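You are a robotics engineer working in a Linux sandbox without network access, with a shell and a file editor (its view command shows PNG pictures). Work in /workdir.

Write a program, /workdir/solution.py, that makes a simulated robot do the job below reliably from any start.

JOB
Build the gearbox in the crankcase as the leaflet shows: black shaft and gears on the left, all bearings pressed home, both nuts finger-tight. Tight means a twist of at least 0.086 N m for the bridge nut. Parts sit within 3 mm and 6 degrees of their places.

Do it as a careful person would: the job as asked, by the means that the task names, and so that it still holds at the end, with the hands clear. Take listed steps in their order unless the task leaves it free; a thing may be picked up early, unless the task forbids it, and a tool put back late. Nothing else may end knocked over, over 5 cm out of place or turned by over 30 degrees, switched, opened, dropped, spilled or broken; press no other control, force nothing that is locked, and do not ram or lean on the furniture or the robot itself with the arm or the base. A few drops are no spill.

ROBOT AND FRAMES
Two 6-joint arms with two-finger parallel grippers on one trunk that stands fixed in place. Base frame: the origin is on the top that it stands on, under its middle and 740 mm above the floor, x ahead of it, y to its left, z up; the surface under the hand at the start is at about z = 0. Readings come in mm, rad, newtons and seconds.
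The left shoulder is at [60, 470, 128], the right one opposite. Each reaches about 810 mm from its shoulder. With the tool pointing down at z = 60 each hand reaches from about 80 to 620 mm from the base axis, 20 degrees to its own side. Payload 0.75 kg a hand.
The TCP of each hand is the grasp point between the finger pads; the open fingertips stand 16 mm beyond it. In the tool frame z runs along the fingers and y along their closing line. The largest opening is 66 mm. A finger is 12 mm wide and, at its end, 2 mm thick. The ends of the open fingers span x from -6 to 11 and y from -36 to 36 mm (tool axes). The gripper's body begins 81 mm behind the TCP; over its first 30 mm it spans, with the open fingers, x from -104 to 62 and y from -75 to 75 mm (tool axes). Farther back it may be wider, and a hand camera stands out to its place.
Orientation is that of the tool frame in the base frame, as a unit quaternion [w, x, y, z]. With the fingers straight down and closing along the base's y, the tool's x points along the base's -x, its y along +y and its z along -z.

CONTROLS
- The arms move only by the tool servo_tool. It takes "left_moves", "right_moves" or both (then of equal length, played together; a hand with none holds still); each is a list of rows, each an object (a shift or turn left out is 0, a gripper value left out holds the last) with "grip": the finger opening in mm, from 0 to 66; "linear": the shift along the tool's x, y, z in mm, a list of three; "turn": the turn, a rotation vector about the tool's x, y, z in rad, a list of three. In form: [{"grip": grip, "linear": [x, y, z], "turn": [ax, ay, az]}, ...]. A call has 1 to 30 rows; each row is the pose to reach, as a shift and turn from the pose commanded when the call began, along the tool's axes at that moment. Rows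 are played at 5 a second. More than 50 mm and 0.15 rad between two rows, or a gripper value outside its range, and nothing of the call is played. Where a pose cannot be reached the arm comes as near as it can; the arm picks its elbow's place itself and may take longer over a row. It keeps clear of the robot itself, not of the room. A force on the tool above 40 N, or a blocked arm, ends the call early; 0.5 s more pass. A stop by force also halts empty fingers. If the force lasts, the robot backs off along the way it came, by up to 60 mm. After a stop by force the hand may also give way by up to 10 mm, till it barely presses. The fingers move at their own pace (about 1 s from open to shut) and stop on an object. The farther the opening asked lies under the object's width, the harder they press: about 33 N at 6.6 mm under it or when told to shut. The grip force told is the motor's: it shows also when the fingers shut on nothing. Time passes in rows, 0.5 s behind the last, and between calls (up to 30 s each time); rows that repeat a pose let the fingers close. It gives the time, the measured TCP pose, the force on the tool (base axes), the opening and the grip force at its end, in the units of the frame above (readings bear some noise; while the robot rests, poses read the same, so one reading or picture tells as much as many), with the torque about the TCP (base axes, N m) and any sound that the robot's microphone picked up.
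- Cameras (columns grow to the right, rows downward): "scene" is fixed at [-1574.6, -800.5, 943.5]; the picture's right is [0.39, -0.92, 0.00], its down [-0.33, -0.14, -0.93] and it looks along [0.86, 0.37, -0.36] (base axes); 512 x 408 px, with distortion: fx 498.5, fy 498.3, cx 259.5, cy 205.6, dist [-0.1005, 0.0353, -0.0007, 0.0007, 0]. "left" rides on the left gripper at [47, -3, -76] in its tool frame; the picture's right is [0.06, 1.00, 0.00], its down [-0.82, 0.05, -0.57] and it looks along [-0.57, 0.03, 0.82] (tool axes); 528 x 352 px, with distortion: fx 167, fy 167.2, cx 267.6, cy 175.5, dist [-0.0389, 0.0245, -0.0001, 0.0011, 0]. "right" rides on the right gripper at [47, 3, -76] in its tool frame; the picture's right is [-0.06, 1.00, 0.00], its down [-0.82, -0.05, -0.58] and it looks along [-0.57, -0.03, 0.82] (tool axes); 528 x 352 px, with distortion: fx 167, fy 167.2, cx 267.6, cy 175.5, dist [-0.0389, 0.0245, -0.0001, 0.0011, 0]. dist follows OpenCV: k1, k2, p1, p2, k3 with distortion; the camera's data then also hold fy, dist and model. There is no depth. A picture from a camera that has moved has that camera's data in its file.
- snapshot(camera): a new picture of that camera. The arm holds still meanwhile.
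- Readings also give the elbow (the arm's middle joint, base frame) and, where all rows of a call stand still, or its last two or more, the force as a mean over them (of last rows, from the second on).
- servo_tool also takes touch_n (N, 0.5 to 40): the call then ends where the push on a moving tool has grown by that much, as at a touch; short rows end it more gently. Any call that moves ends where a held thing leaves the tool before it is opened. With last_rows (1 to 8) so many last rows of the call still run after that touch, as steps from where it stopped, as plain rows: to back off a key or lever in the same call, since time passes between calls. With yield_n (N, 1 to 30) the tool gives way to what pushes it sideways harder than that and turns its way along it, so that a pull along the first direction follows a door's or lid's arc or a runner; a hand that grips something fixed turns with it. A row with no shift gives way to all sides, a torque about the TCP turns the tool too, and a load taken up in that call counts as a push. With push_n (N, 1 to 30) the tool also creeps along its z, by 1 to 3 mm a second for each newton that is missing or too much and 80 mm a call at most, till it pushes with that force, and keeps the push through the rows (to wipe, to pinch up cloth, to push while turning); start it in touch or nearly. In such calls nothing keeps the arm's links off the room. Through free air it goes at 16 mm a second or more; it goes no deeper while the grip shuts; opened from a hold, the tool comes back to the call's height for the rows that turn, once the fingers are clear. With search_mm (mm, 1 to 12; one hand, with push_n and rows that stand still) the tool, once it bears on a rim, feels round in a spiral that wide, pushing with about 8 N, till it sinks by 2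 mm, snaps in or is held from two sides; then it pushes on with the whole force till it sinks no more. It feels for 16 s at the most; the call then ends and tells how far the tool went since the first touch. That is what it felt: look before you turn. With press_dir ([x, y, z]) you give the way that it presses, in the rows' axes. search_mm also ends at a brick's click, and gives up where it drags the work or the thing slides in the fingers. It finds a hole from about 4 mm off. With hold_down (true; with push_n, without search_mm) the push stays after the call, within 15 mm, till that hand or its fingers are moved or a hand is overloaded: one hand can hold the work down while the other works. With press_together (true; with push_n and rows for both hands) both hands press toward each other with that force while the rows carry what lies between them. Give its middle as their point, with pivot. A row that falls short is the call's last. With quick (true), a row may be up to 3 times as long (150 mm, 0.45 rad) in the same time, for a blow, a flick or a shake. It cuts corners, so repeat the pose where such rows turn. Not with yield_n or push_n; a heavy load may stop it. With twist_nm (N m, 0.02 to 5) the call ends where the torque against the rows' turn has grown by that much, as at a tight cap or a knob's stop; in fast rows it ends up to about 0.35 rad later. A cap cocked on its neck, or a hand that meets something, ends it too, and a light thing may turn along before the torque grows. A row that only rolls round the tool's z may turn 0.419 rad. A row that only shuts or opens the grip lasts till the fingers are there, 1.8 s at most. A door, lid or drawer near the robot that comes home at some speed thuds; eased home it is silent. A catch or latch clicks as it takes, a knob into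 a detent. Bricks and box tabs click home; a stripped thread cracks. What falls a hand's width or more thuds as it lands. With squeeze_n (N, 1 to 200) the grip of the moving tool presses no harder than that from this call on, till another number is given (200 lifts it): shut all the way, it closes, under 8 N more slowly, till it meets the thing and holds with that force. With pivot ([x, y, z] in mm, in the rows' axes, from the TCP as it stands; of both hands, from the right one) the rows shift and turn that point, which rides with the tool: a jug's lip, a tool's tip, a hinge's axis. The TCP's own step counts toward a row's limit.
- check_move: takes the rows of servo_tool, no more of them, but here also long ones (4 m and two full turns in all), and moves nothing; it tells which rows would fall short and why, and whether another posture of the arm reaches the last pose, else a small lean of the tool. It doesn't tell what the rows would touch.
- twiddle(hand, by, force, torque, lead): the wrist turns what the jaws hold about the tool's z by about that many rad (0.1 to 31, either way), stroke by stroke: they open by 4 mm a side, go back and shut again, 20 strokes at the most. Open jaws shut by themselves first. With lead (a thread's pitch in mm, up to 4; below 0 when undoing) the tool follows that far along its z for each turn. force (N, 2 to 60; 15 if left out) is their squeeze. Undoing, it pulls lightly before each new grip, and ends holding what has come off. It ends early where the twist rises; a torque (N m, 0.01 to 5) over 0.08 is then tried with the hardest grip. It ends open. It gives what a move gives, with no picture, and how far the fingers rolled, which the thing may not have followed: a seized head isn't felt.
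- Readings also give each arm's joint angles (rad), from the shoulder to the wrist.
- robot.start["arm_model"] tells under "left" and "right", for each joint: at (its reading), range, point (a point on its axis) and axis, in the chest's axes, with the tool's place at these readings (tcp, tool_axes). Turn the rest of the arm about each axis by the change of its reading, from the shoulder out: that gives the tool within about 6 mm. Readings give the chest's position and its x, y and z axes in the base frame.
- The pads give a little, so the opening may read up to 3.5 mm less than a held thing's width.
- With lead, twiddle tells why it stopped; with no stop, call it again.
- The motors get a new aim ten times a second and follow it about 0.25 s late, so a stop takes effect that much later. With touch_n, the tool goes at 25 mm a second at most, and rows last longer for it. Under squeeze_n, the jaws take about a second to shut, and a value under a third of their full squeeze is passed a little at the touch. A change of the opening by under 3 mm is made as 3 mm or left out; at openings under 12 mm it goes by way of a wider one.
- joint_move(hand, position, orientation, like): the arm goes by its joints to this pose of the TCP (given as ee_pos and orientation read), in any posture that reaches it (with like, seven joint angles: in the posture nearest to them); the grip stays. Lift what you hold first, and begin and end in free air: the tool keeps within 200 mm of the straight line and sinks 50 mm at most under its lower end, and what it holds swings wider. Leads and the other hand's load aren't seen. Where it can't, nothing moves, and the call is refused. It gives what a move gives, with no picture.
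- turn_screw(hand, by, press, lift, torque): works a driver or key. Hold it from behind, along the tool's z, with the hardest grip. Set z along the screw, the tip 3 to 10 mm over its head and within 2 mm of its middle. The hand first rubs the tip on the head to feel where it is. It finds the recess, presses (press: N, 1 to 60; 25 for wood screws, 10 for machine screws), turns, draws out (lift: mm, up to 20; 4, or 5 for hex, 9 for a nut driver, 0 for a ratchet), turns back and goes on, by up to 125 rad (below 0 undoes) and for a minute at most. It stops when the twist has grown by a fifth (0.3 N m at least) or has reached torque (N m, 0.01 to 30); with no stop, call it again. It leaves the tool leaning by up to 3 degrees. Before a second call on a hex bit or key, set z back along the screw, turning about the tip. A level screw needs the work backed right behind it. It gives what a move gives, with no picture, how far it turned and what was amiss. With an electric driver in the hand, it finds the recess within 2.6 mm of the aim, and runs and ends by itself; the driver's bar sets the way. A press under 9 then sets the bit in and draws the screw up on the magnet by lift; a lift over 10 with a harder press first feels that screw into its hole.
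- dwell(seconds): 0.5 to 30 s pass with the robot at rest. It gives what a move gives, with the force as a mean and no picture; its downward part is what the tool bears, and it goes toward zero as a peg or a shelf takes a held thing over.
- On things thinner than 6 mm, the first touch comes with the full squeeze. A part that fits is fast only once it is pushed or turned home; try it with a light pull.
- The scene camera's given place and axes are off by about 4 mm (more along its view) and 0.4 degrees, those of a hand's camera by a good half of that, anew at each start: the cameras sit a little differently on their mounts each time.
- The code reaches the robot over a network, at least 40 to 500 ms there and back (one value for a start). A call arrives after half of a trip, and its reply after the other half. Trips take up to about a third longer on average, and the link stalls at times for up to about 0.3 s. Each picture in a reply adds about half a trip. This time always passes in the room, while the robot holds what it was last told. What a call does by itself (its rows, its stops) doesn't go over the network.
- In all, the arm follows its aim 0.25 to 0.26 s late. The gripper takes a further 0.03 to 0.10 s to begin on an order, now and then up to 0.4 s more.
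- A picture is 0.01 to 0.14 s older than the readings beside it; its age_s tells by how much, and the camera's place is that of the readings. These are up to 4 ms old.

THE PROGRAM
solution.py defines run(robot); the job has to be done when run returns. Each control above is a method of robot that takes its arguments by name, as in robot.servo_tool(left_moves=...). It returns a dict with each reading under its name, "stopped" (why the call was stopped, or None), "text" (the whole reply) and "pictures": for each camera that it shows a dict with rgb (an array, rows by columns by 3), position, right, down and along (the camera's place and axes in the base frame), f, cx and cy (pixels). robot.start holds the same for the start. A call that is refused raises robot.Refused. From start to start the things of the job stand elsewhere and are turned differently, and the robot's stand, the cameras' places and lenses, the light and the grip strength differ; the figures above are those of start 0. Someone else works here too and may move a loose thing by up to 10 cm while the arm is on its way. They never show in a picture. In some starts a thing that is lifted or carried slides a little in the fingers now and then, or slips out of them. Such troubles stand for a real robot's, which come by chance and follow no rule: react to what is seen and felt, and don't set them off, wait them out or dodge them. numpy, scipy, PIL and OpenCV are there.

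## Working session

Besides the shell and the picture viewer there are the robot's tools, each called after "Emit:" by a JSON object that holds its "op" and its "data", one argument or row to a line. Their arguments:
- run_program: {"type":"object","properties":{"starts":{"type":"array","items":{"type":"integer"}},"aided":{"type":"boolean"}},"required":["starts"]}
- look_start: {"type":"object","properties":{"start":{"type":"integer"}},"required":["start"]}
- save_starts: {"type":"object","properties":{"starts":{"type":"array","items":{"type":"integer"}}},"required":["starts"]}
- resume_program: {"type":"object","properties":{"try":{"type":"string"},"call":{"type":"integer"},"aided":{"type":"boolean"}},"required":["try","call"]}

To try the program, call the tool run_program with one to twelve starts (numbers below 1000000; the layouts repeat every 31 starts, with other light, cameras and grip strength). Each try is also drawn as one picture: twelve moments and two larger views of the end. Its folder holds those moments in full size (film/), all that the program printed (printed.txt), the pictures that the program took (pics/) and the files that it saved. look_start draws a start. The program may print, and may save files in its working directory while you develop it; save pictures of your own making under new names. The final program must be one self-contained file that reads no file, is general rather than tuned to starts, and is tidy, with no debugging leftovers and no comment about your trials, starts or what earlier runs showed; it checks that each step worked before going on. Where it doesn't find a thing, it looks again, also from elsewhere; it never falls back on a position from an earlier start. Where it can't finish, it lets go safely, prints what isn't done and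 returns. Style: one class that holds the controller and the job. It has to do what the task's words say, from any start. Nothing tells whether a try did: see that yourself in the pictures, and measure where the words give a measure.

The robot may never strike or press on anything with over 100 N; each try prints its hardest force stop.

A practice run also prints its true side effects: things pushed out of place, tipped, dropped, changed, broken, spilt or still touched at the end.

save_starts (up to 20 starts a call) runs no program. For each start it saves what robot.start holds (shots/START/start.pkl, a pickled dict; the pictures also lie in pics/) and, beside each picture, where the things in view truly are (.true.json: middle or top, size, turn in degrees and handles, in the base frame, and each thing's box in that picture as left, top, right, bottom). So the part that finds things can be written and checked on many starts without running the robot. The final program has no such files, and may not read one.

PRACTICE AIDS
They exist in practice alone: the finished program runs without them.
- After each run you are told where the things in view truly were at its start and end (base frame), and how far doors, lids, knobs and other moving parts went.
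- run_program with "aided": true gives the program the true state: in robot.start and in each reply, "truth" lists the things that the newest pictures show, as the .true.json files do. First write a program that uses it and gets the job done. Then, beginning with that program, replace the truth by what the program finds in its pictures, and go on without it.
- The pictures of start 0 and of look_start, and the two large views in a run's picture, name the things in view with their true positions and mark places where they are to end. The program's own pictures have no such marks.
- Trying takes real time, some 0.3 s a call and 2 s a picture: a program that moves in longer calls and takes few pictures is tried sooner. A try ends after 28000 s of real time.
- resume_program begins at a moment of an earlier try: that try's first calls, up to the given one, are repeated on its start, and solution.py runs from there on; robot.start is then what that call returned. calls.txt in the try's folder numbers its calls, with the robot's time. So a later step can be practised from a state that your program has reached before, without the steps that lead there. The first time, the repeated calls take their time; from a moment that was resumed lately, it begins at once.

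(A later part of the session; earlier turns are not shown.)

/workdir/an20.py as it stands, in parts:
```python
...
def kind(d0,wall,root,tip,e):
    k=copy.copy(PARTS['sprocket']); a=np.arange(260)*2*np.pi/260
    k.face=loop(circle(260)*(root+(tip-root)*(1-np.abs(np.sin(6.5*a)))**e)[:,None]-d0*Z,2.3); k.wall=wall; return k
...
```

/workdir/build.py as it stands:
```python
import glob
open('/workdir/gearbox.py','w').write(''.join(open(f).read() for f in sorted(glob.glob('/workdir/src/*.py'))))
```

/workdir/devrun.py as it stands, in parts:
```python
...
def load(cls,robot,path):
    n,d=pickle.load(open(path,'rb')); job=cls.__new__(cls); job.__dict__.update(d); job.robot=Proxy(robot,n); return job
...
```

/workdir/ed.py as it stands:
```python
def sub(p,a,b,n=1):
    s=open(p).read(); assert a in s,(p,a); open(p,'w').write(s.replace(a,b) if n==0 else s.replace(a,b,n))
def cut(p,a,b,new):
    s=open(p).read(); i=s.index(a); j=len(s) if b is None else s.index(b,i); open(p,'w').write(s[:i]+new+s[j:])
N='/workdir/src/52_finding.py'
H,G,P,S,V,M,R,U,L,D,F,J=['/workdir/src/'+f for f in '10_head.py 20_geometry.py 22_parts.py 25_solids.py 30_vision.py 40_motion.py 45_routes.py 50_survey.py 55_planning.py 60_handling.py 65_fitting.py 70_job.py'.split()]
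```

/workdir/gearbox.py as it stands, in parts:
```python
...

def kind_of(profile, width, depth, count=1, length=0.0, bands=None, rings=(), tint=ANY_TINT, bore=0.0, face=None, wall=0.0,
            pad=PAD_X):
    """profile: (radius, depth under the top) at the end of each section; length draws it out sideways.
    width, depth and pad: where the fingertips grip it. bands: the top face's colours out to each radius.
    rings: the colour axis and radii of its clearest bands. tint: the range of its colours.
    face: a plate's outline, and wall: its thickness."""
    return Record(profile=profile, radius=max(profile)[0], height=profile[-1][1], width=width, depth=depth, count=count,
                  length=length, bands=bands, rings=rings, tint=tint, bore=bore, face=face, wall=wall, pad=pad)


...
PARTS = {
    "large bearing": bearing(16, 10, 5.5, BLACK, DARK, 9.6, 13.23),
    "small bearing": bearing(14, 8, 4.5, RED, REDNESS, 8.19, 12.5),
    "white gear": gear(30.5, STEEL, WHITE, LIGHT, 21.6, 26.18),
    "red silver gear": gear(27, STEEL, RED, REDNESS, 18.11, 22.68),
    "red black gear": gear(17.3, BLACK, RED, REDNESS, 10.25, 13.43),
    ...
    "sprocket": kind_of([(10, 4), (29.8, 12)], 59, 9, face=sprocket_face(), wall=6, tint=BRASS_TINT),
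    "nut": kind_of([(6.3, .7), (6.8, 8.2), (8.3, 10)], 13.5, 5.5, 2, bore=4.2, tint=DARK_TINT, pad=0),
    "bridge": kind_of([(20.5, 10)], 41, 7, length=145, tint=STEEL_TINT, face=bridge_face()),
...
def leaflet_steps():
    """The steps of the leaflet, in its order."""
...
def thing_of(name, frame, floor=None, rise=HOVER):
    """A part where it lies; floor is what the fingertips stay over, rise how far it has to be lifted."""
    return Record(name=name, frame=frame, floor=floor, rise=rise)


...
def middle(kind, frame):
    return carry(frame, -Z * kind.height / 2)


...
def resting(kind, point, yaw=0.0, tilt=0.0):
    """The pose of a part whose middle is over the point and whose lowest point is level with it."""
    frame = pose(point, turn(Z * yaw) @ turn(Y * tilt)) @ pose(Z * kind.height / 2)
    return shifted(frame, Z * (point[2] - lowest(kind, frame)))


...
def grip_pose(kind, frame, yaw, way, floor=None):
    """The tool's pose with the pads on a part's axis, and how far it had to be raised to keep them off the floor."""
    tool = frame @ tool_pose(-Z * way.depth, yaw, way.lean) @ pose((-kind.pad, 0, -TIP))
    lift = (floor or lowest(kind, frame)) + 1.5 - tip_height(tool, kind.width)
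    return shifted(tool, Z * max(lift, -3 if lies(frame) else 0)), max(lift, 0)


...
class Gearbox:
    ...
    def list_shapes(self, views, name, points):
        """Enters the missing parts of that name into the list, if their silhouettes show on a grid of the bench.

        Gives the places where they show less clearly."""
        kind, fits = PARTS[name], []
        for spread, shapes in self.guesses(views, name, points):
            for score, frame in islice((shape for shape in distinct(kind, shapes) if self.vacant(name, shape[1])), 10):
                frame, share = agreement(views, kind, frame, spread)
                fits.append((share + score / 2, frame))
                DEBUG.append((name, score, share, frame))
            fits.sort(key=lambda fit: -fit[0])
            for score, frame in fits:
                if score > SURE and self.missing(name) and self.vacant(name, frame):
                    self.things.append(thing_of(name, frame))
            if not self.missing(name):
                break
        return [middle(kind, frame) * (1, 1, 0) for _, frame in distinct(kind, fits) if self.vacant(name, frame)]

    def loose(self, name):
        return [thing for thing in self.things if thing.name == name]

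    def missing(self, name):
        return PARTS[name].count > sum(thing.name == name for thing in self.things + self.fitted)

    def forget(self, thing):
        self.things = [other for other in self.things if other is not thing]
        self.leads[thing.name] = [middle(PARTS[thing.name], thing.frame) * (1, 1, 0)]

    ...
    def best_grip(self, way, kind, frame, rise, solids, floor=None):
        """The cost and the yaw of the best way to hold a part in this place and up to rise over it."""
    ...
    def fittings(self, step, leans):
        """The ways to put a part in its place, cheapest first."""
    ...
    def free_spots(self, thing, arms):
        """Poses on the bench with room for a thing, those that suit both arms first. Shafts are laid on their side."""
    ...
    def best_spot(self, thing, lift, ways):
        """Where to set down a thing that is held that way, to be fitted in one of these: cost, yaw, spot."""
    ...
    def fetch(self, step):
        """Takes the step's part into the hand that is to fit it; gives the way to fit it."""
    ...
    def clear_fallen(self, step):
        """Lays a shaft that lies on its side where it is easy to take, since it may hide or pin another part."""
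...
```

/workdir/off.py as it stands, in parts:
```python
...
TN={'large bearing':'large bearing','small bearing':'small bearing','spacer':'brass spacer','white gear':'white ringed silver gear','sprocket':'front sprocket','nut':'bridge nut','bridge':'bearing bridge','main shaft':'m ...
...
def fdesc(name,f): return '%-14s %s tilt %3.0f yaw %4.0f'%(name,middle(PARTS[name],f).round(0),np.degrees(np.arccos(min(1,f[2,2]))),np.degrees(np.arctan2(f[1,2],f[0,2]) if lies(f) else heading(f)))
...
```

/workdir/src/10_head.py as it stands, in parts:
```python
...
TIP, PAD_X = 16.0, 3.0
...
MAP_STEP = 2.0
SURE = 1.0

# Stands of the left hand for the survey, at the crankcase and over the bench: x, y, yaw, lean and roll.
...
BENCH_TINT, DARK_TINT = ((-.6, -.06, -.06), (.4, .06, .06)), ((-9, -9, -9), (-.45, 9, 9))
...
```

```bash
cd /workdir && cat src/55_planning.py src/60_handling.py src/65_fitting.py src/70_job.py
```

```text
    # Choosing the arm and its grip.

    def best_grip(self, way, kind, frame, rise, solids, floor=None):
        """The cost and the yaw of the best way to hold a part in this place and up to rise over it."""
        arm, hand, best = way.arm, hand_balls(opening(kind)), (np.inf, None)
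        for yaw in np.arange(0, 2 * np.pi - .01, np.pi if kind.length or lies(frame) else np.pi / 12):
            goal, lift = grip_pose(kind, frame, yaw, way, floor)
            if (carry(goal, BODY[:, :3])[:, 2] - BODY[:, 3]).min() < 8:
                continue
            gap = clearance(np.vstack([carry_balls(shifted(goal, Z * up), hand) for up in np.arange(0, rise, 15)]), solids)
            cost = 20 / (gap + .5) + way.upright * np.arccos(min(1, -goal[2, 2])) ** 2 + .1 * lift ** 2 if gap > 0 else np.inf
            if cost < best[0]:
                low, high = (joint_angles(arm, shifted(goal, Z * up)) for up in (0, rise - lift))
                if low is not None and high is not None:
                    best = min(best, (cost + strain(arm, high), yaw), key=lambda entry: entry[0])
        return best

    def fittings(self, step, leans):
        """The ways to put a part in its place, cheapest first."""
        solids, found = self.solids(), []
        for arm in self.arms:
            for lean in leans:
                way = Record(arm=arm, lean=lean, depth=step.depth, upright=step.upright)
                cost, way.yaw = self.best_grip(way, PARTS[step.name], step.frame, step.rise, solids, step.floor)
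                way.cost, way.upright = 2 * cost, 0
                if way.yaw is not None:
                    found.append(way)
        if not found:
            raise Failure(f"the place of the {step.name} is out of reach")
        return sorted(found, key=lambda way: way.cost)

    def best_pick(self, thing, frame, ways):
        """Of the ways to set a thing down, the one that is best with picking it up in that place: cost, yaw, way."""
        solids, best = self.solids(thing), (np.inf, None, None)
        for way in ways:
            if way.cost < best[0]:
                cost, yaw = self.best_grip(way, PARTS[thing.name], frame, thing.rise, solids, thing.floor)
                best = min(best, (cost + way.cost, yaw, way), key=lambda entry: entry[0])
        return best

    def free_spots(self, thing, arms):
        """Poses on the bench with room for a thing, those that suit both arms first. Shafts are laid on their side."""
        kind, solids, found = PARTS[thing.name], self.solids(thing), []
        balls, tilt = balls_of(kind), side_tilt(kind) if kind.height > 3 * kind.radius else 0
        for point in grid((270, 0, 0), 420, 30).reshape(-1, 3):
            reaches = [np.linalg.norm((point - arm.shoulder)[:2]) for arm in arms]
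            if 100 < point[0] < 450 and abs(point[1]) < 430 and 230 < min(reaches) and max(reaches) < 600:
                x, y, _ = arms[1].shoulder - point
                for yaw in np.arctan2(y, x) + np.array([0, .5, -.5] if kind.length or tilt else [0]):
                    frame = resting(kind, point, yaw, tilt)
                    gap = clearance(carry_balls(frame, balls), solids)
                    if gap > 12:
                        found.append((max(max(reaches), 380) + 2500 / min(gap, 60), frame))
        return [frame for _, frame in sorted(found, key=lambda entry: entry[0])]

    def best_spot(self, thing, lift, ways):
        """Where to set down a thing that is held that way, to be fitted in one of these: cost, yaw, spot."""
        solids, best, tried = self.solids(thing), (np.inf, None, None), 0
        for spot in self.free_spots(thing, (lift.arm, ways[0].arm))[:60]:
            cost, yaw = self.best_grip(lift, PARTS[thing.name], spot, HOVER, solids)
            if cost < best[0] - ways[0].cost:
                best = min(best, (cost + self.best_pick(thing, spot, ways)[0], yaw, spot), key=lambda entry: entry[0])
            tried += best[0] < np.inf
            if tried > 10:
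                break
        return best

    def relay(self, thing, ways):
        """Brings a thing to a free spot from which it can be fitted in one of these ways."""
        kind, solids, picks = PARTS[thing.name], self.solids(thing), []
        for arm in self.arms:
            for lean in RELAY_LEANS + SIDE_LEANS:
                lift = Record(arm=arm, lean=lean, depth=kind.depth, upright=3)
                picks.append((*self.best_grip(lift, kind, thing.frame, thing.rise, solids, thing.floor), lift))
        for cost, yaw, lift in sorted(picks, key=lambda pick: pick[0]):
            if cost < np.inf:
                _, down, spot = self.best_spot(thing, lift, ways)
                if spot is not None:
                    self.take(thing, lift, yaw)
                    self.put_down(lift.arm, spot, down)
                    return
        raise Failure(f"the {thing.name} cannot be reached")

    def fetch(self, step):
        """Takes the step's part into the hand that is to fit it; gives the way to fit it."""
        if not self.search(step.name) and not self.loose(step.name):
            raise Failure(f"the {step.name} was not found")
        ways = self.fittings(step, step.leans)
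        picks = [(*self.best_pick(thing, thing.frame, ways), thing) for thing in self.loose(step.name)]
        cost, yaw, way, thing = min(picks, key=lambda pick: (lowest(PARTS[step.name], pick[3].frame) < 20, pick[0]))
        if cost > ways[0].cost + step.relay:
            self.relay(thing, ways)
            cost, yaw, way = self.best_pick(thing, thing.frame, ways)
        if way is None:
            raise Failure(f"the {step.name} lies awkwardly")
        self.take(thing, way, yaw)
        return way

    # Picking up and carrying.

    def tool(self, arm):
        return true_tool(arm, arm.angles)

    def withdraw(self, arm, rise):
        self.steer(arm, shifted(self.tool(arm), Z * rise), stride=12)

    def take(self, thing, way, yaw):
        """Picks up a thing that is about where the list has it."""
        arm, kind = way.arm, PARTS[thing.name]
        depth = kind.radius if lies(thing.frame) else way.depth
        hover = shifted(grip_pose(kind, thing.frame, yaw, way)[0], Z * max(thing.rise, depth + 15))
        if not self.travel(arm, hover, grip=opening(kind)):
            raise Failure(f"the way to the {thing.name} is blocked")
        frame = measure(self.look(arm), kind, [thing.frame], FLAT)
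        if frame is None:
            self.forget(thing)
            raise Failure(f"the {thing.name} is not where it was")
        thing.frame, goal = frame, grip_pose(kind, frame, yaw, way, thing.floor)[0]
        if abs(self.lower(arm, goal, *np.arange(depth + 8, thing.rise - 15, 15)[:0:-1], depth + 8, *np.linspace(depth + 2, 0, 2 + int(depth / 15)))[2]) > .8:
            self.lower(arm, goal, 0)
        self.play(arm, [], grip=0, rest=3, squeeze_n=200)
        if abs(arm.width + 1.5 - kind.width) > 3:
            self.play(arm, [], grip=opening(kind), rest=2)
            self.withdraw(arm, max(thing.rise, depth + 15))
            self.forget(thing)
            raise Failure(f"the {thing.name} was missed")
        arm.load, arm.way, arm.held = thing, way, invert(self.tool(arm)) @ frame
        arm.held[1, 3] = arm.midline
        self.withdraw(arm, thing.rise)
        thing.floor, thing.rise = None, HOVER

    def carrying(self, arm, frame, yaw):
        """The tool's pose, about at this yaw to the frame, that holds its load in the frame's place."""
        axis = DOWN @ arm.held[:3, 2]
        tool = pose(axes=turn(Z * yaw) @ turn(unit(np.cross(axis, Z) + 1e-9) * np.arccos(min(1, axis[2]))) @ DOWN)
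        if PARTS[arm.load.name].length:
            tool = pose(axes=turn(-Z * wrap(heading(tool @ arm.held), np.pi))) @ tool
        return frame @ shifted(tool, -(tool @ arm.held)[:3, 3])

    def measure_load(self, arm, view):
        """Notes how the load sits in the fingers, where it may have swivelled or slid; tells whether it was seen."""
        kind, tool = PARTS[arm.load.name], view.camera @ invert(true_mount(arm))
        pads = tool @ pose((kind.pad, 0, TIP))
        frames = [shifted(pads @ pose(axes=turn(Y * swivel)) @ invert(pads) @ tool @ arm.held, -Z * slide)
                  for slide in (0, 4, 8) for swivel in (0, .25, -.25)]
        frame = measure(view, kind, frames, IN_HAND, pads)
        if frame is not None:
            arm.held = invert(tool) @ frame
            if kind.rings:
                arm.midline = (arm.midline + arm.held[1, 3]) / 2
        return frame is not None

    def bring(self, arm, frame, rise, yaw):
        """Carries the load to that height over the frame's place, looks at it, and gives the tool's goal."""
        if not self.travel(arm, self.carrying(arm, shifted(frame, Z * rise), yaw)):
            raise Failure(f"the way of the {arm.load.name} is blocked")
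        self.measure_load(arm, self.sight_site(arm))
        return self.carrying(arm, frame, yaw)

    def unload(self, arm):
        thing = arm.load
        thing.frame, arm.load, arm.tip = self.tool(arm) @ arm.held, None, TIP * Z
        return thing

    def let_go(self, arm, spare):
        """Opens the fingers by that much more than their load's width; gives the thing."""
        thing = self.unload(arm)
        self.play(arm, [], grip=min(OPEN, PARTS[thing.name].width + spare), rest=2)
        return thing

    def put_down(self, arm, frame, yaw):
        """Sets the load down on the bench."""
        goal = self.bring(arm, frame, HOVER, yaw)
        arm.fix = pose()
        self.sink(arm, goal, (6, max(-.5, 1 - tip_height(goal, arm.width))))
        thing = self.let_go(arm, 12)
        thing.frame = shifted(frame, (thing.frame - frame)[:3, 3] * (1, 1, 0))
        self.withdraw(arm, HOVER)

    def sight_site(self, arm):
        """Looks at the bolt holes from where the hand is, and notes the move that puts the arm's model right."""
        view = self.look(arm)
        rays, believed = track_bolt_holes(view, self.case, 4), view.camera
        if len(rays) >= 2:
            view.camera, _ = refine_camera(view, np.array(list(rays.values())), bolt_holes(self.case)[list(rays)],
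                                           [1] * 3 + [.003] * 3)
        arm.fix = believed @ invert(view.camera)
        return view

    def sink(self, arm, goal, heights):
        """Comes down through these heights over the goal till something is in the way; gives the height reached."""
        for height in heights:
            for _ in range(3):
                lag = self.lower(arm, arm.fix @ goal, height)[2]
                if lag < LAG or arm.force[2] > BEARING:
                    break
            if lag > LAG:
                break
        return height + lag

    def push(self, arm, goal, force):
        """Presses straight down at the goal, slowly harder till something snaps, and lifts off."""
        goal = arm.fix @ goal
        self.lower(arm, goal, 6, 1.5)
        angles = self.reach(arm, goal)
        tool, axes, points = chain(arm, angles)
        load = -twists(axes, points, carry(tool, arm.tip))[2] / STIFFNESS
        start = arm.command + angles - arm.angles
        for level in np.arange(0, force - 1, 5):
            stopped = self.play(arm, [start + load * (level + more) for more in (2.5, 5)], rest=2)
            if stopped or self.snapped:
                break
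        DEBUG.append(level + 5)
        self.shift(arm, shifted(goal, 10 * Z), via=[] if stopped else [start], stride=10)

    # Fitting the parts.

    def insert(self, way, step):
        """Lowers the load into its place. On a rim it tries again a little aside, on teeth a little turned."""
        arm, kind, height = way.arm, PARTS[step.name], step.rise
        self.bring(arm, step.frame, step.rise, way.yaw)
        for probe in PROBES:
            goal = shifted(self.carrying(arm, step.frame, way.yaw), np.r_[probe * step.probe, 0])
            arm.tip = carry(arm.held, -Z * kind.height)
            release = max(step.release, (step.floor or 0) + .4 - tip_height(goal, kind.width))
            heights = np.r_[np.arange(step.entry + 12, height, 13)[::-1], step.entry + np.array([7, 2.5, -.5, -3, -6])]
            heights = np.r_[heights, [height for height in (42, 33, 24, 15, 11.5, 9, 5) if height < heights[-1] - 2]]
            heights = np.r_[heights[heights > release + 1.5], release]
            height = self.sink(arm, goal, heights)
            for twist in TWISTS:
                if not release + step.slack < height < step.mesh:
                    break
                self.withdraw(arm, 3)
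                turned = step.frame @ pose(axes=turn(Z * twist)) @ invert(step.frame) @ goal
                height = self.sink(arm, turned, heights[heights < height + 2])
            if height < release + step.slack and self.sits_level(arm):
                return
            rise = max(6, step.entry + 15 - height)
            self.withdraw(arm, rise)
            self.measure_load(arm, self.sight_site(arm))
            height += rise
        self.withdraw(arm, max(0, step.rise - height))
        raise Failure(f"the {step.name} does not go in")

    def sits_level(self, arm):
        """Whether the load is still level; one that has met something off its middle swivels between the fingers."""
        kind = PARTS[arm.load.name]
        if not (kind.rings or kind.length) or not self.measure_load(arm, self.sight_site(arm)):
            return True
        return tilt_of(self.tool(arm) @ arm.held) < (.035 if kind.length else .17)

    def inspect(self, arm, step):
        """The pose of the step's part against its place, if it shows on its axis there or somewhat higher."""
        frames = [shifted(step.frame, Z * up) for up in np.arange(0, min(step.entry, 45) + 3, 4)]
        frame = measure(self.sight_site(arm), PARTS[step.name], frames, ASKEW if step.floor else ON_AXIS)
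        if frame is None:
            return None
        offset = invert(step.frame) @ frame
        return offset if np.hypot(*middle(PARTS[step.name], offset)[:2]) < 3 and -3 < offset[2, 3] < step.entry + 4 else None

    def check(self, step):
        """The same, looking from as many sides as it takes."""
        for swing in (0, 1.2, -1.2):
            view = self.look_at(step.frame[:3, 3], swing, height=max(step.rise + 10, 165 - step.frame[2, 3]))
            offset = view and self.inspect(view.arm, step)
            if offset is not None:
                return offset
        return None

    def review(self, arm, step):
        """The same for a part that ought to be there, beginning from where the hand is."""
        offset = self.inspect(arm, step)
        if offset is None:
            offset = self.check(step)
        if offset is None:
            raise Failure(f"the {step.name} does not show in its place")
        return offset

    def press(self, step, offset, force):
        """Presses a part down with both fingertips; a tilted one with one of them on its high side. Gives its new offset."""
        kind, way = PARTS[step.name], self.fittings(step, [0])[0]
        arm, yaw = way.arm, way.yaw
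        if tilt_of(offset) > .08 and not kind.length:
            yaw += wrap(np.arctan2(offset[1, 2], offset[0, 2]) + np.pi / 2 - yaw, np.pi)
        goal = grip_pose(kind, shifted(step.frame, Z * max(offset[2, 3], 0)), yaw, Record(depth=0, lean=0))[0]
        if self.travel(arm, shifted(goal, Z * 25), grip=2 if "shaft" in step.name else np.clip(kind.width - 10, 18, 26)):
            self.sight_site(arm)
            self.push(arm, goal, force)
            self.withdraw(arm, 15)
        return self.review(arm, step)

    def tighten(self, step, offset):
        """Runs a nut down its stud, stroke by stroke, till it withstands the torque twice running. Gives its new offset."""
        kind, way, stops = PARTS[step.name], self.fittings(step, [0])[0], 0
        arm, top, goal = way.arm, np.clip(offset[2, 3], 0, 8), grip_pose(kind, step.frame, way.yaw, way)[0]
        goal = goal @ pose(axes=turn(-Z * (STROKE / 2 + arm.sense * self.reach(arm, goal)[5])))
        if not self.travel(arm, shifted(goal, Z * (top + 25)), grip=opening(kind)):
            raise Failure("the way to the nut is blocked")
        self.sight_site(arm)
        self.lower(arm, arm.fix @ goal, top + 14, top + 7, top + 2)
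        for _ in range(14):
            start, seated = arm.command[5], top < .1
            self.lower(arm, arm.fix @ goal, top)
            self.play(arm, [], grip=0, rest=3, squeeze_n=200 if seated else 20)
            if arm.width < kind.width - 4:
                break
            stopped = self.roll(arm, 2.5, .1, twist_nm=TORQUE) if seated else self.roll(arm, STROKE, twist_nm=TORQUE / 2)
            stops = stops + 1 if stopped and "torque" in stopped and seated else 0
            top = 0 if stopped else max(0, top - STROKE * PITCH / 2 / np.pi)
            self.play(arm, [], grip=opening(kind), rest=2)
            if stops == 2:
                break
            self.roll(arm, (start - arm.command[5]) * arm.sense)
        self.play(arm, [], grip=opening(kind), rest=2)
        self.withdraw(arm, 25)
        if stops < 2:
            raise Failure("the nut does not tighten")
        return self.review(arm, step)

    def set_in(self, step):
        """Fetches the step's part, puts it in and lets go. Gives its offset."""
        way = self.fetch(step)
        arm, step.begun, self.snapped = way.arm, True, False
        self.insert(way, step)
        self.forget(self.let_go(arm, 4 if step.floor else 7))
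        self.withdraw(arm, max(step.depth + 15, step.rise - PARTS[step.name].height))
        return self.review(arm, step)

    def fit(self, step):
        """Does one step of the leaflet, or what is left of it, and checks it."""
        offset = self.check(step) if step.begun and self.missing(step.name) else None
        if offset is None:
            offset = self.set_in(step)
        if offset[2, 3] > step.stuck or tilt_of(offset) > (.11 if step.floor else .3):
            self.things.append(thing_of(step.name, step.frame @ offset, step.floor, max(20, step.rise - offset[2, 3])))
            raise Failure(f"the {step.name} has stuck on its way in")
        if step.name == "nut":
            offset = self.tighten(step, offset)
        elif step.floor:
            for force in (35, 45):
                offset = offset if self.snapped else self.press(step, offset, force)
            if not self.snapped:
                raise Failure(f"the {step.name} does not snap home")
        elif offset[2, 3] > 1.5 or tilt_of(offset) > .08:
            offset = self.press(step, offset, 15)
        if offset[2, 3] > 3.5:
            raise Failure(f"the {step.name} is not in its place")
        self.fitted.append(thing_of(step.name, step.frame))

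    # The job.

    def recover(self, step):
        """After a step that failed: sets down what a hand still holds."""
        for arm in self.arms:
            if arm.load:
                _, yaw, spot = self.best_spot(arm.load, arm.way, self.fittings(step, step.leans))
                if spot is None:
                    raise Failure(f"there is no room to set the {arm.load.name} down")
                self.put_down(arm, spot, yaw)

    def clear_fallen(self, step):
        """Lays a shaft that lies on its side where it is easy to take, since it may hide or pin another part."""
        for thing in self.loose(step.name):
            if lies(thing.frame):
                place = thing.frame[:3, 3] * (1, 1, 0)
                self.relay(thing, self.fittings(step, step.leans))
                view = self.look_at(place)
                if view:
                    self.list_rings(view, list(filter(self.missing, RINGED)))

    def attempt(self, action, step):
        """Tries an action again and again; tells whether it worked."""
        for _ in range(ATTEMPTS):
            try:
                self.recover(step)
                action(step)
                return True
            except Failure as failure:
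                print(f"Trying again: {failure}.")
        return False

    def build(self):
        """Gives the steps that could not be done."""
        steps = leaflet_steps()
        self.explore()
        for step in steps:
            step.frame = self.case @ step.place
        for step in steps:
            if "shaft" in step.name:
                self.search(step.name)
                self.attempt(self.clear_fallen, step)
        for step in steps:
            self.search(step.name)
        for index, step in enumerate(steps):
            if not self.attempt(self.fit, step):
                return steps[index:]
        return []

    def run(self):
        try:
            left = [step.name for step in self.build()]
        except (Failure, self.robot.Refused) as failure:
            left = [f"all that follows ({failure})"]
        for arm in self.arms:
            self.park(arm)
        print("Not fitted: " + ", ".join(left) + "." if left else "The gearbox is built.")


def run(robot):
    Gearbox(robot).run()
```

```bash
cd /workdir && cat devrun.py vw.py mont.py; ls; ls runs | tail -25
```

```text
"""dev wrapper: logs every call, pickles state for resume."""
import numpy as np, pickle, time, os, json, traceback
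np.set_printoptions(linewidth=200,suppress=True,precision=2)
LOG=open('log.txt','w')
def log(*a): print(*a,file=LOG,flush=True)
class Proxy:
    def __init__(s,robot,n=0): s._r=robot; s.start=robot.start; s.Refused=robot.Refused; s.n=n; s.texts=open('texts.txt','w'); s.t=0; s.truth=robot.start.get('truth')
    def __getattr__(s,name):
        f=getattr(s._r,name)
        def g(**kw):
            s.n+=1
            try: r=f(**kw)
            except s.Refused as e:
                log(s.n,'REFUSED',name,e); raise
            s.t=r.get('t',s.t)
            if r.get('truth'): s.truth=r['truth']
            print('###',s.n,name,{k:(len(v) if k.endswith('moves') else v) for k,v in kw.items()},'\n',r['text'],file=s.texts,flush=True)
            if r.get('stopped'): log(s.n,'STOPPED',name,r['stopped'])
            return r
        return g
def save(job,tag=''):
    d={k:v for k,v in job.__dict__.items() if k not in('robot','reply')}
    pickle.dump((job.robot.n,d),open(f'state_{job.robot.n:04d}.pkl','wb')); log(job.robot.n,'STATE',tag,'t=%.0f'%job.robot.t)
def load(cls,robot,path):
    n,d=pickle.load(open(path,'rb')); job=cls.__new__(cls); job.__dict__.update(d); job.robot=Proxy(robot,n); return job
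def keep_views(job):
    """store every view (small) for offline work"""
    os.makedirs('views',exist_ok=True); cls=type(job); look=cls.look
    def look2(s,arm):
        v=look(s,arm)
        pickle.dump(dict(n=s.robot.n,side=arm.side,angles=v.angles,camera=v.camera,lens=v.lens,rgb=v.rgb.astype(np.uint8),width=arm.width,arm=arm,others=[a.angles for a in s.arms],case=s.case,screens=v.screens,truth=s.robot.truth),open(f'views/{s.robot.n:04d}.pkl','wb'))
        return v
    cls.look=look2
import pickle,glob,numpy as np,cv2
from gearbox import *
from mont import mont
np.set_printoptions(linewidth=200,suppress=True,precision=2)
def getv(f):
    d=pickle.load(open(f,'rb')); v=Record(**d); v.img=v.rgb; v.rgb=v.rgb.astype(np.float32); v.colours=against_bench(v.rgb); v.clear=clear_of_fingers(v)
    if 'screens' not in d: v.screens=np.array([solid(pose(600*Z),50,600)]+([] if v.case is None else [solid(v.case@pose((0,s,t)),r,t) for s in(STUD_Y,-STUD_Y) for r,t in((10,100),(4,124))]))
    return v
def views(run,lo=0,hi=9999): return [getv(f) for f in sorted(glob.glob(f'/workdir/runs/{run}/views/*.pkl')) if lo<=int(f[-8:-4])<=hi]
def show(vs,cols=3,scale=1,crop=None,out='/workdir/v/a.png'): mont([v.img for v in vs],out,cols=cols,scale=scale,rot=True,crop=crop,labels=[str(v.n) for v in vs])
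if __name__=='__main__':
    import sys
    a=sys.argv; vs=views(a[1],int(a[2]),int(a[3])); mode=a[4] if len(a)>4 else ''
    if mode=='z': show(vs,cols=4,scale=1.9,crop=(165,60,365,250))
    elif mode=='s': show(vs,cols=4,scale=.72)
    else: show(vs)
    print([v.n for v in vs])
def fixed(v,spread=(1,1,1,.003,.003,.003)):
    rays=track_bolt_holes(v,v.case,4)
    if len(rays)>=2: v.camera,miss=refine_camera(v,np.array(list(rays.values())),bolt_holes(v.case)[list(rays)],list(spread))
    return len(rays)
def overlay(v,pts,S=4,half=45,gamma=.7,centre=None,others=()):
    px=project(v,pts); c=np.rint((px.min(0)+px.max(0))/2 if centre is None else centre).astype(int)
    M=np.float32([[S,0,(half-c[0])*S],[0,S,(half-c[1])*S]])
    im=cv2.warpAffine((255*(v.rgb/255)**gamma).astype(np.uint8),M,(2*half*S,2*half*S),flags=cv2.INTER_CUBIC)
    for P,col in [(pts,(255,0,255))]+list(others):
        for p in (project(v,P)-c+half)*S: cv2.circle(im,tuple(int(x) for x in np.rint(p)),1,col,-1)
    im=np.ascontiguousarray(im[::-1,::-1]); cv2.putText(im,str(v.n),(3,14),0,.5,(255,0,255)); return im
def sheet(ims,cols=4,out='/workdir/v/a.png'):
    ims=list(ims); ims+=[np.zeros_like(ims[0])]*(-len(ims)%cols)
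    cv2.imwrite(out,np.vstack([np.hstack(ims[i:i+cols]) for i in range(0,len(ims),cols)])[...,::-1])
import sys
from PIL import Image, ImageDraw
def mont(files,out,cols=3,scale=1.0,rot=False,crop=None,labels=None):
    ims=[Image.open(f).convert('RGB') if isinstance(f,str) else Image.fromarray(f) for f in files]
    if crop: ims=[i.crop(crop) for i in ims]
    if rot: ims=[i.rotate(180) for i in ims]
    ims=[i.resize((int(i.width*scale),int(i.height*scale)),Image.LANCZOS) for i in ims]
    w=max(i.width for i in ims);h=max(i.height for i in ims)
    W=Image.new('RGB',(w*min(cols,len(ims)),h*((len(ims)+cols-1)//cols)))
    d=ImageDraw.Draw(W)
    for k,i in enumerate(ims):
        W.paste(i,((k%cols)*w,(k//cols)*h))
        t=labels[k] if labels else (files[k].split('/')[-1][:-4] if isinstance(files[k],str) else str(k))
        d.text(((k%cols)*w+2,(k//cols)*h+2),t,fill=(255,0,255))
    W.save(out)
__pycache__
an1.py
an10.py
an11.py
an12.py
an13.py
an14.py
an15.py
an16.py
an2.py
an20.py
an21.py
an3.py
an4.py
an5.py
an6.py
an7.py
an8.py
an9.py
ba0.py
ba1.py
ba2.py
ba3.py
build.py
dev.py
dev0.py
devrun.py
ed.py
ex.py
exp_bearing.py
gearbox.py
geo.py
lst.py
mont.py
off.py
pics
rd.py
runs
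shots
solution.py
src
src_v1
src_v2
src_v3
start0
t.py
t1.py
t2.py
t3.py
t_board.py
t_c.py
t_case.py
t_case2.py
t_det.py
t_good.py
t_hand.py
t_prof.py
v
vw.py
043_start5
044_start10
044_start2
044_start3
045_start0
045_start10
045_start14
045_start2
045_start3
045_start4
045_start5
045_start7
046_start14
047_start1
047_start11
047_start12
047_start13
047_start15
047_start16
047_start17
047_start18
047_start19
047_start6
047_start8
047_start9
```

```bash
cd /workdir && python3 - <<'E'
from ed import *
sub(H,"SURE = 1.0\n","")
sub(P,"""wall=0.0,
            pad=PAD_X):""","""wall=0.0,
            pad=PAD_X, sure=.9):""")
sub(P,"""    face: a plate's outline, and wall: its thickness.\"\"\"""","""    face: a plate's outline, and wall: its thickness. sure: the score from which a silhouette is taken for it.\"\"\"""")
sub(P,"face=face, wall=wall, pad=pad)","face=face, wall=wall, pad=pad, sure=sure)")
sub(P,"tint=DARK_TINT, pad=0)","tint=DARK_TINT, pad=0, sure=1.1)")
sub(N,"score > SURE","score > kind.sure")
E
python3 build.py && timeout 570 python3 off.py 0 1 2 3 4 5 6 7 8 9 10 11 12 13 14 15 16 17 18 19 2>&1 | cut -c1-260
```

```text
== start 0 cpu 31 case [277.  52.] missing [] board->shaft [array([-35.,   1.])]
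   boar 1.19/0.00 brid 1.32/0.75 spro 1.34/0.00 main 1.03/0.77 outp 1.19/0.46 spac 1.30/0.00 nut 1.25/1.04
== start 1 cpu 43 case [276. -52.] missing [('nut', [[469.0, -440.0, 5.0], [223.0, -490.0, 5.0]])] board->shaft [array([-35.,  -0.])]
   boar 1.29/0.94 brid 1.38/0.80 spro 1.19/0.00 main 1.24/0.47 outp 1.13/0.57 spac 1.47/0.64 nut 1.41/1.05
== start 2 cpu 21 case [272. 145.] missing [] board->shaft [array([-35.,   1.])]
   boar 1.42/0.74 brid 1.41/0.65 spro 1.25/0.00 main 1.11/0.45 outp 1.10/0.50 spac 1.46/0.48 nut 1.28/0.79
== start 3 cpu 21 case [280. 149.] missing [('yellow silver gear', [[110.0, 11.0, 6.0]])] board->shaft [array([-35.,   0.])]
   boar 1.30/0.00 brid 1.31/0.73 spro 1.25/0.61 main 1.01/0.53 outp 1.05/0.48 spac 1.32/0.45 nut 1.41/0.88
== start 4 cpu 30 case [275. 152.] missing [] board->shaft [array([-35.,   0.])]
   boar 1.25/0.90 brid 1.23/0.77 spro 1.39/0.00 main 1.07/0.70 outp 1.05/0.50 spac 1.29/0.00 nut 1.47/0.72
== start 5 cpu 42 case [277.   1.] missing [('blue silver gear', [[44.0, -176.0, 6.0]])] board->shaft [array([-35.,   0.])]
   boar 1.30/1.08 brid 1.32/0.65 spro 1.35/0.00 main 1.13/0.47 outp 1.08/0.55 spac 1.33/0.58 nut 1.39/0.73
== start 6 cpu 41 case [271. -51.] missing [] board->shaft [array([-35.,   0.])]
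   boar 1.34/0.75 brid 1.39/0.63 spro 1.26/0.00 main 1.08/0.66 outp 1.11/0.60 spac 1.38/0.60 nut 1.45/0.86
== start 7 cpu 12 case [283. 147.] missing [] board->shaft [array([-35.,  -0.])]
   boar 1.27/0.71 brid 1.16/0.67 spro 1.10/0.00 main 0.98/0.45 outp 1.12/0.00 spac 1.31/0.00 nut 1.39/0.77
   OFF 3.8 sprocket       [ 548. -184.    6.] tilt   0 yaw    9
== start 8 cpu 39 case [272.  52.] missing [] board->shaft [array([-35.,   0.])]
   boar 1.34/0.92 brid 1.25/0.81 spro 1.32/0.00 main 1.13/0.47 outp 1.11/0.53 spac 1.40/0.63 nut 1.46/0.78
== start 9 cpu 40 case [277.   3.] missing [('yellow black gear', [[46.0, 224.0, 6.0]])] board->shaft [array([-35.,   0.])]
   boar 1.29/0.00 brid 1.41/0.62 spro 1.25/0.00 main 1.05/0.45 outp 1.08/0.53 spac 1.43/0.64 nut 1.37/0.84
== start 10 cpu 41 case [276.  54.] missing [] board->shaft [array([-35.,   1.])]
   boar 1.33/0.69 brid 1.31/0.67 spro 1.42/0.00 main 0.95/0.45 outp 1.18/0.41 spac 1.46/0.00 nut 1.46/0.81
   OFF 4.1 spacer         [196. 508.   4.] tilt   0 yaw    0
== start 11 cpu 12 case [274. -46.] missing [('blue silver gear', [[61.0, -336.0, 6.0]])] board->shaft [array([-34.,   0.])]
   boar 1.23/0.00 brid 1.31/0.60 spro 1.37/0.00 main 0.99/0.47 outp 1.16/0.00 spac 1.39/0.50 nut 1.40/0.72
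== start 12 cpu 43 case [274.  99.] missing [] board->shaft [array([-35.,  -0.])]
   boar 1.28/0.86 brid 1.32/0.67 spro 1.41/0.00 main 1.21/0.48 outp 1.09/0.60 spac 1.20/0.00 nut 1.40/0.83
== start 13 cpu 13 case [274. 151.] missing [('yellow black gear', [[116.0, 596.0, 6.0]])] board->shaft [array([-35.,  -0.])]
   boar 1.20/0.58 brid 1.30/0.70 spro 1.34/0.00 main 1.06/0.48 outp 1.20/0.00 spac 1.38/0.00 nut 1.37/0.69
== start 14 cpu 44 case [ 278. -150.] missing [] board->shaft [array([-35.,  -0.])]
   boar 1.37/0.78 brid 1.14/0.73 spro 1.44/0.00 main 1.19/0.48 outp 1.16/0.43 spac 1.24/0.55 nut 1.35/0.65
== start 15 cpu 31 case [226.  97.] missing [('blue silver gear', [[17.0, -192.0, 6.0]])] board->shaft [array([-35.,   1.])]
   boar 1.31/0.66 brid 1.31/0.68 spro 1.10/0.00 main 1.19/0.72 outp 1.14/0.41 spac 1.41/0.00 nut 1.41/0.88
== start 16 cpu 41 case [277. -49.] missing [('white gear', [[26.0, -288.0, 6.0]])] board->shaft [array([-35.,  -0.])]
   boar 1.28/0.81 brid 1.33/0.79 spro 1.39/0.00 main 1.13/0.52 outp 1.06/0.48 spac 1.41/0.33 nut 1.38/0.81
== start 17 cpu 42 case [272. -53.] missing [('yellow black gear', [[90.0, 304.0, 6.0]]), ('blue silver gear', [[50.0, -311.0, 6.0]])] board->shaft [array([-35.,  -0.])]
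   boar 1.31/0.71 brid 1.37/0.58 spro 1.41/0.00 main 1.06/0.47 outp 1.11/0.47 spac 1.40/0.00 nut 1.31/0.99
== start 18 cpu 21 case [281.  51.] missing [('nut', [[274.0, -187.0, 5.0], [183.0, -251.0, 5.0]])] board->shaft [array([-35.,   0.])]
   boar 1.30/0.57 brid 1.32/0.76 spro 1.20/0.00 main 1.15/0.47 outp 1.11/0.43 spac 1.39/0.45 nut 1.43/1.05
   OFF 4.7 spacer         [ 41. 230.   4.] tilt   0 yaw    0
== start 19 cpu 32 case [278. -52.] missing [('yellow black gear', [[102.0, 231.0, 6.0]]), ('main shaft', [[560.0, 158.0, 42.0]])] board->shaft [array([-35.,   1.])]
   boar 1.32/0.00 brid 1.30/0.73 spro 1.39/0.00 main 0.00/0.86 outp 1.08/0.47 spac 1.25/0.47 nut 1.20/0.96
```

View /workdir/start0/pics/000_scene.png

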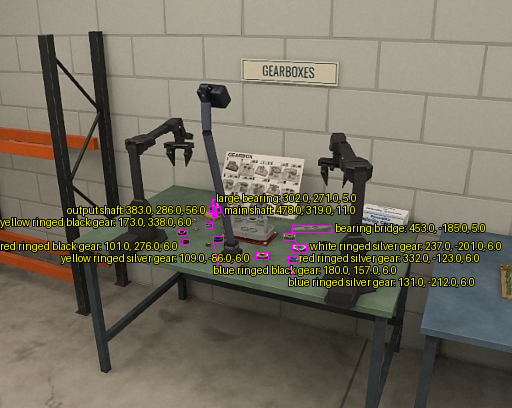

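```bash
cd /workdir && cat > dry.py <<'E'
"""planning dry run on the stocked layouts"""
from off import *
class Stop(Exception): pass
class Dry(Gearbox):
    def search(s,name): return not s.missing(name)
    def take(s,thing,way,yaw):
        s.log.append('%s%s(%.0f,%.0f l%.2f)'%('' if way.upright!=3 else 'R:',way.arm.side[0],*middle(PARTS[thing.name],thing.frame)[:2],way.lean)); way.arm.load=thing; s.last=thing
        s.grips.append((thing.name,way.arm.side,grip_pose(PARTS[thing.name],thing.frame,yaw,way)[0]))
    def put_down(s,arm,frame,yaw):
        arm.load.frame=frame; arm.load=None
    def look_at(s,*a,**k): return None
def one(n):
    job,T,_=pickle.load(open(f'/workdir/v/stock{n}.pkl','rb')); job.__class__=Dry; job.log=[]; job.grips=[]; out=[]
    for k in PARTS:
        for u in T:
            if job.missing(k) and u['name']==TN[k] and all(np.linalg.norm(middle(PARTS[k],t.frame)-u['at'])>20 for t in job.loose(k)):
                job.things.append(thing_of(k,resting(PARTS[k],u['at']*(1,1,0))))
    steps=leaflet_steps()
    for st in steps: st.frame=job.case@st.place
    t0=time.process_time()
    for st in steps:
        if 'shaft' in st.name:
            job.log=[]
            try: job.clear_fallen(st)
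            except Failure as f: out.append('CLEAR FAIL %s'%f)
            if job.log: out.append('clear '+' '.join(job.log))
    nrel=0
    for st in steps:
        job.log=[]
        try:
            way=job.fetch(st); way.arm.load=None; job.forget(job.last); nrel+=len(job.log)>1
            if 'shaft' in st.name or way.cost>14 or any(abs(float(l.split(' l')[1][:-1]))>.31 for l in job.log): out.append('%s %s c%.0f'%(st.name,' '.join(job.log),way.cost))
        except Failure as f: out.append('FAIL %s %s %s'%(f,job.log,[middle(PARTS[st.name],t.frame).round().tolist() for t in job.loose(st.name)]))
        for a in job.arms: a.load=None
        job.fitted.append(thing_of(st.name,st.frame))
    pickle.dump(job.grips,open(f'/workdir/v/grips{n}.pkl','wb'))
    return '== %d case %s cpu %.0f relays %d: '%(n,job.case[:2,3].round(),time.process_time()-t0,nrel)+' | '.join(out)
if __name__=='__main__':
    from multiprocessing import Pool
    with Pool(2) as p:
        for o in p.imap(one,[int(a) for a in sys.argv[1:]] or range(20)): print(o,flush=True)
E
timeout 570 python3 dry.py; python3 - <<'E'
import pickle
from gearbox import *
job,T,_=pickle.load(open('/workdir/v/stock0.pkl','rb'))
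print(job.arms[1].points.round(), job.arms[1].limits)
E
```

```text
== 0 case [277.  52.] cpu 13 relays 1: clear R:l(475,325 l1.90) | output shaft l(380,290 l0.45) c1 | main shaft l(120,90 l1.00) c6 | spacer l(111,169 l0.00) c16 | bridge r(459,-179 l0.45) c7 | small bearing l(238,307 l0.10) c27 | small bearing l(316,365 l0.10) c25
== 1 case [276. -52.] cpu 19 relays 4: output shaft l(431,72 l0.60) c3 | main shaft l(395,260 l0.60) c3 | red black gear l(140,158 l0.45) c6 | yellow black gear l(180,317 l0.45) c6 | spacer l(432,320 l0.15) c20 | small bearing R:l(282,324 l-0.15) r(120,60 l0.10) c25 | small bearing l(316,124 l0.10) c29
== 2 case [272. 145.] cpu 17 relays 5: output shaft l(412,324 l0.15) c1 | main shaft l(566,401 l0.75) c5 | white gear l(225,-134 l0.45) c6 | yellow black gear l(111,335 l0.45) c6 | small bearing l(388,587 l0.00) c24 | small bearing l(318,411 l0.00) c24
== 3 case [280. 149.] cpu 19 relays 6: output shaft l(407,272 l0.15) c1 | main shaft l(468,392 l0.15) c2 | spacer R:l(184,426 l-0.35) l(120,240 l0.00) c13 | small bearing l(462,576 l0.00) c25 | small bearing l(384,418 l0.00) c24
== 4 case [275. 152.] cpu 14 relays 3: clear R:l(340,295 l-1.30) | output shaft l(433,245 l0.15) c1 | main shaft l(390,420 l1.00) c6 | red silver gear l(425,-37 l0.45) c11 | red black gear l(148,351 l0.45) c6 | small bearing l(287,433 l0.00) c24 | small bearing l(262,525 l0.00) c24
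== 5 case [277.   1.] cpu 12 relays 1: output shaft l(457,82 l0.60) c2 | main shaft l(384,160 l0.30) c3 | spacer l(399,214 l0.15) c20 | spacer l(239,499 l0.00) c16 | small bearing l(396,287 l0.10) c29 | small bearing l(508,361 l0.10) c27
== 6 case [271. -51.] cpu 18 relays 4: output shaft l(432,140 l0.60) c3 | main shaft l(334,129 l0.60) c3 | red black gear l(182,143 l0.45) c6 | yellow black gear l(133,321 l0.45) c6 | spacer R:l(515,344 l0.10) r(150,0 l0.00) c14 | spacer l(157,254 l0.15) c20 | small bearing R:l(338,388 l0.10) r(150,0 l0.10) c25 | small bearing l(409,267 l0.10) c29
== 7 case [283. 147.] cpu 18 relays 5: output shaft l(413,317 l0.15) c1 | main shaft l(436,383 l0.15) c2 | small bearing l(451,636 l0.00) c25 | small bearing l(330,452 l0.00) c24
== 8 case [272.  52.] cpu 14 relays 2: output shaft l(428,199 l0.45) c1 | main shaft l(483,348 l0.15) c2 | yellow black gear l(170,370 l0.45) c6 | spacer l(402,520 l0.00) c15 | bridge r(502,-231 l0.45) c6 | small bearing l(356,405 l0.10) c26 | small bearing l(286,422 l0.10) c25
== 9 case [277.   3.] cpu 14 relays 2: large bearing l(286,146 l0.20) c14 | output shaft l(400,196 l0.45) c2 | main shaft l(458,233 l0.30) c3 | spacer l(247,344 l0.15) c20 | spacer l(518,265 l0.00) c16 | small bearing l(371,449 l0.10) c29 | small bearing l(320,312 l0.10) c27 | sprocket R:r(194,-449 l-0.35) r(120,-210 l0.15) c6
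== 10 case [276.  54.] cpu 14 relays 3: output shaft l(409,227 l0.45) c1 | main shaft l(349,316 l0.15) c2 | spacer l(414,373 l0.00) c15 | spacer R:l(196,508 l-0.35) l(120,240 l0.00) c14 | bridge R:r(546,-193 l0.85) l(150,-30 l0.30) c4 | small bearing l(377,420 l0.10) c26 | small bearing l(285,375 l0.10) c25
== 11 case [274. -46.] cpu 21 relays 5: large bearing l(316,99 l0.20) c15 | output shaft l(393,105 l0.60) c3 | main shaft l(393,176 l0.60) c3 | red black gear l(226,127 l0.45) c6 | yellow black gear l(201,366 l0.45) c6 | blue silver gear R:r(61,-336 l-0.35) r(240,-300 l0.15) c8 | blue black gear l(134,130 l0.45) c6 | spacer R:l(411,254 l0.10) r(150,0 l0.00) c14 | spacer l(194,301 l0.15) c20 | small bearing R:l(364,330 l0.10) r(150,0 l0.10) c25 | small bearing l(319,205 l0.10) c28
== 12 case [274.  99.] cpu 16 relays 4: output shaft l(379,246 l0.15) c1 | main shaft l(514,302 l0.60) c3 | white gear l(199,-147 l0.45) c5 | red silver gear r(398,-112 l0.45) c14 | yellow silver gear l(300,-115 l0.45) c9 | blue silver gear r(169,-255 l0.45) c12 | spacer R:l(582,301 l0.85) l(120,150 l0.00) c13 | FAIL the bridge cannot be reached [] [[503.0, -247.0, 5.0]] | small bearing l(394,586 l0.10) c25 | small bearing l(423,430 l0.00) c24
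== 13 case [274. 151.] cpu 17 relays 5: output shaft l(396,289 l0.00) c1 | main shaft l(404,359 l0.15) c2 | red silver gear R:r(381,95 l0.85) l(120,-30 l0.00) c7 | yellow black gear R:l(116,596 l-0.35) l(300,420 l0.00) c4 | small bearing l(406,544 l0.00) c24 | small bearing l(417,452 l0.00) c24
== 14 case [ 278. -150.] cpu 21 relays 6: large bearing R:l(335,-19 l0.70) r(150,-90 l0.00) c10 | output shaft r(407,36 l0.60) c3 | main shaft l(459,137 l0.75) c6 | small bearing R:l(314,141 l0.10) r(180,30 l0.10) c25 | small bearing R:l(437,197 l0.10) r(180,30 l0.10) c25
== 15 case [226.  97.] cpu 14 relays 2: clear R:l(409,404 l-1.60) | output shaft l(379,234 l0.15) c1 | main shaft l(420,420 l1.00) c6 | blue silver gear r(17,-192 l0.45) c11 | bridge r(310,-423 l0.45) c7 | small bearing l(375,483 l0.10) c25 | small bearing R:l(192,442 l-0.35) l(300,420 l0.00) c24
== 16 case [277. -49.] cpu 16 relays 3: output shaft l(468,32 l0.60) c3 | main shaft l(404,177 l0.60) c3 | red black gear l(150,151 l0.45) c7 | yellow black gear l(151,318 l0.45) c6 | blue black gear l(87,29 l0.45) c6 | spacer R:l(394,278 l0.10) r(150,0 l0.00) c14 | spacer l(187,246 l0.15) c20 | small bearing R:l(229,141 l0.10) r(150,0 l0.10) c25 | small bearing l(231,393 l0.10) c29
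== 17 case [272. -53.] cpu 19 relays 5: output shaft l(403,129 l0.60) c3 | main shaft l(245,162 l0.60) c3 | red black gear l(89,197 l0.45) c6 | yellow black gear l(90,304 l0.45) c6 | spacer R:l(512,74 l0.70) r(120,-90 l0.00) c15 | small bearing R:l(215,272 l-0.15) r(120,60 l0.10) c25 | small bearing l(157,294 l0.10) c29 | nut R:r(186,-448 l-0.35) l(120,30 l0.00) c11
== 18 case [281.  51.] cpu 11 relays 1: output shaft l(395,253 l0.45) c1 | main shaft l(507,288 l0.30) c2 | spacer l(41,230 l0.00) c16 | bridge r(492,-280 l0.45) c7 | small bearing l(345,436 l0.10) c27 | small bearing l(301,370 l0.10) c25
== 19 case [278. -52.] cpu 16 relays 4: output shaft l(396,175 l0.60) c3 | main shaft l(560,158 l0.75) c5 | red black gear l(266,169 l0.45) c7 | spacer R:l(568,262 l0.30) r(150,-60 l0.00) c14 | spacer l(147,313 l0.15) c21 | small bearing R:l(464,308 l0.10) r(150,0 l0.10) c25 | small bearing l(338,164 l0.20) c30 | nut R:r(176,-405 l-0.35) l(120,30 l0.00) c11
[[  60. -470.   80.]
 [  60. -470.  128.]
 [ 116. -442.  428.]
 [ 293. -353.  453.]
 [ 381. -308.  466.]
 [ 380. -309.  361.]] [[-3.05433  3.05433]
 [-1.81514  1.22173]
 [ 0.03491  3.10669]
 [-3.05433  3.05433]
 [-1.8326   2.19911]
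 [-3.05433  3.05433]]
```

```bash
cd /workdir && cat > t1.py <<'E'
from dry import *
job,T,_=pickle.load(open(f'/workdir/v/stock12.pkl','rb'))
steps=leaflet_steps()
for st in steps: st.frame=job.case@st.place
for st in steps:
    if st.name=='bridge': break
    job.forget(job.loose(st.name)[0]); job.fitted.append(thing_of(st.name,st.frame))
for t in job.things: print(fdesc(t.name,t.frame))
thing=job.loose('bridge')[0]; kind=PARTS['bridge']; ways=job.fittings(st,st.leans); print([(w.arm.side,w.lean,round(w.cost,1),w.yaw) for w in ways])
solids=job.solids(thing)
print([ (np.linalg.inv(np.r_[w[:12].reshape(3,4),[[0,0,0,1]]])[:3,3]).round() for w in job.walls])
for arm in job.arms:
  for lean in RELAY_LEANS+SIDE_LEANS:
    lift=Record(arm=arm,lean=lean,depth=kind.depth,upright=3); c=job.best_grip(lift,kind,thing.frame,thing.rise,solids)
    if c[0]<np.inf: print(arm.side,lean,c,job.best_spot(thing,lift,ways)[:2], len(job.free_spots(thing,(arm,ways[0].arm))))
E
python3 t1.py
```

```text
small bearing  [423. 430.   4.] tilt   0 yaw   -0
small bearing  [394. 586.   4.] tilt   0 yaw   -0
board          [381. 281.   8.] tilt   0 yaw   86
bridge         [ 503. -247.    5.] tilt   0 yaw   -2
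sprocket       [ 370. -356.    7.] tilt   0 yaw  -12
nut            [ 286. -242.    5.] tilt   0 yaw   -0
nut            [ 368. -276.    5.] tilt   0 yaw   -0
[('left', 0.15, np.float64(3.1), np.float64(3.141592653589793)), ('left', 0, np.float64(3.3), np.float64(3.141592653589793)), ('left', 0.3, np.float64(3.6), np.float64(3.141592653589793)), ('left', 0.45, np.float64(4.8), np.float64(3.141592653589793)), ('right', 0.45, np.float64(8.6), np.float64(0.0))]
[array([ 544., -700.,  139.]), array([ 544., -660.,  139.]), array([ 544., -620.,  139.]), array([ 664., -540.,  139.]), array([ 664., -500.,  139.]), array([ 664., -460.,  139.]), array([ 664., -420.,  139.]), array([ 674., -380.,  139.]), array([ 674., -340.,  139.]), array([ 734., -300.,  139.]), array([ 544., -180.,  139.]), array([ 544., -140.,  139.]), array([ 544., -100.,  139.]), array([544., -60., 139.]), array([544., -20., 139.]), array([544.,  20., 139.]), array([544.,  60., 139.]), array([544., 100., 139.]), array([544., 140., 139.]), array([544., 180., 139.]), array([544., 220., 139.]), array([574., 260., 139.])]
```

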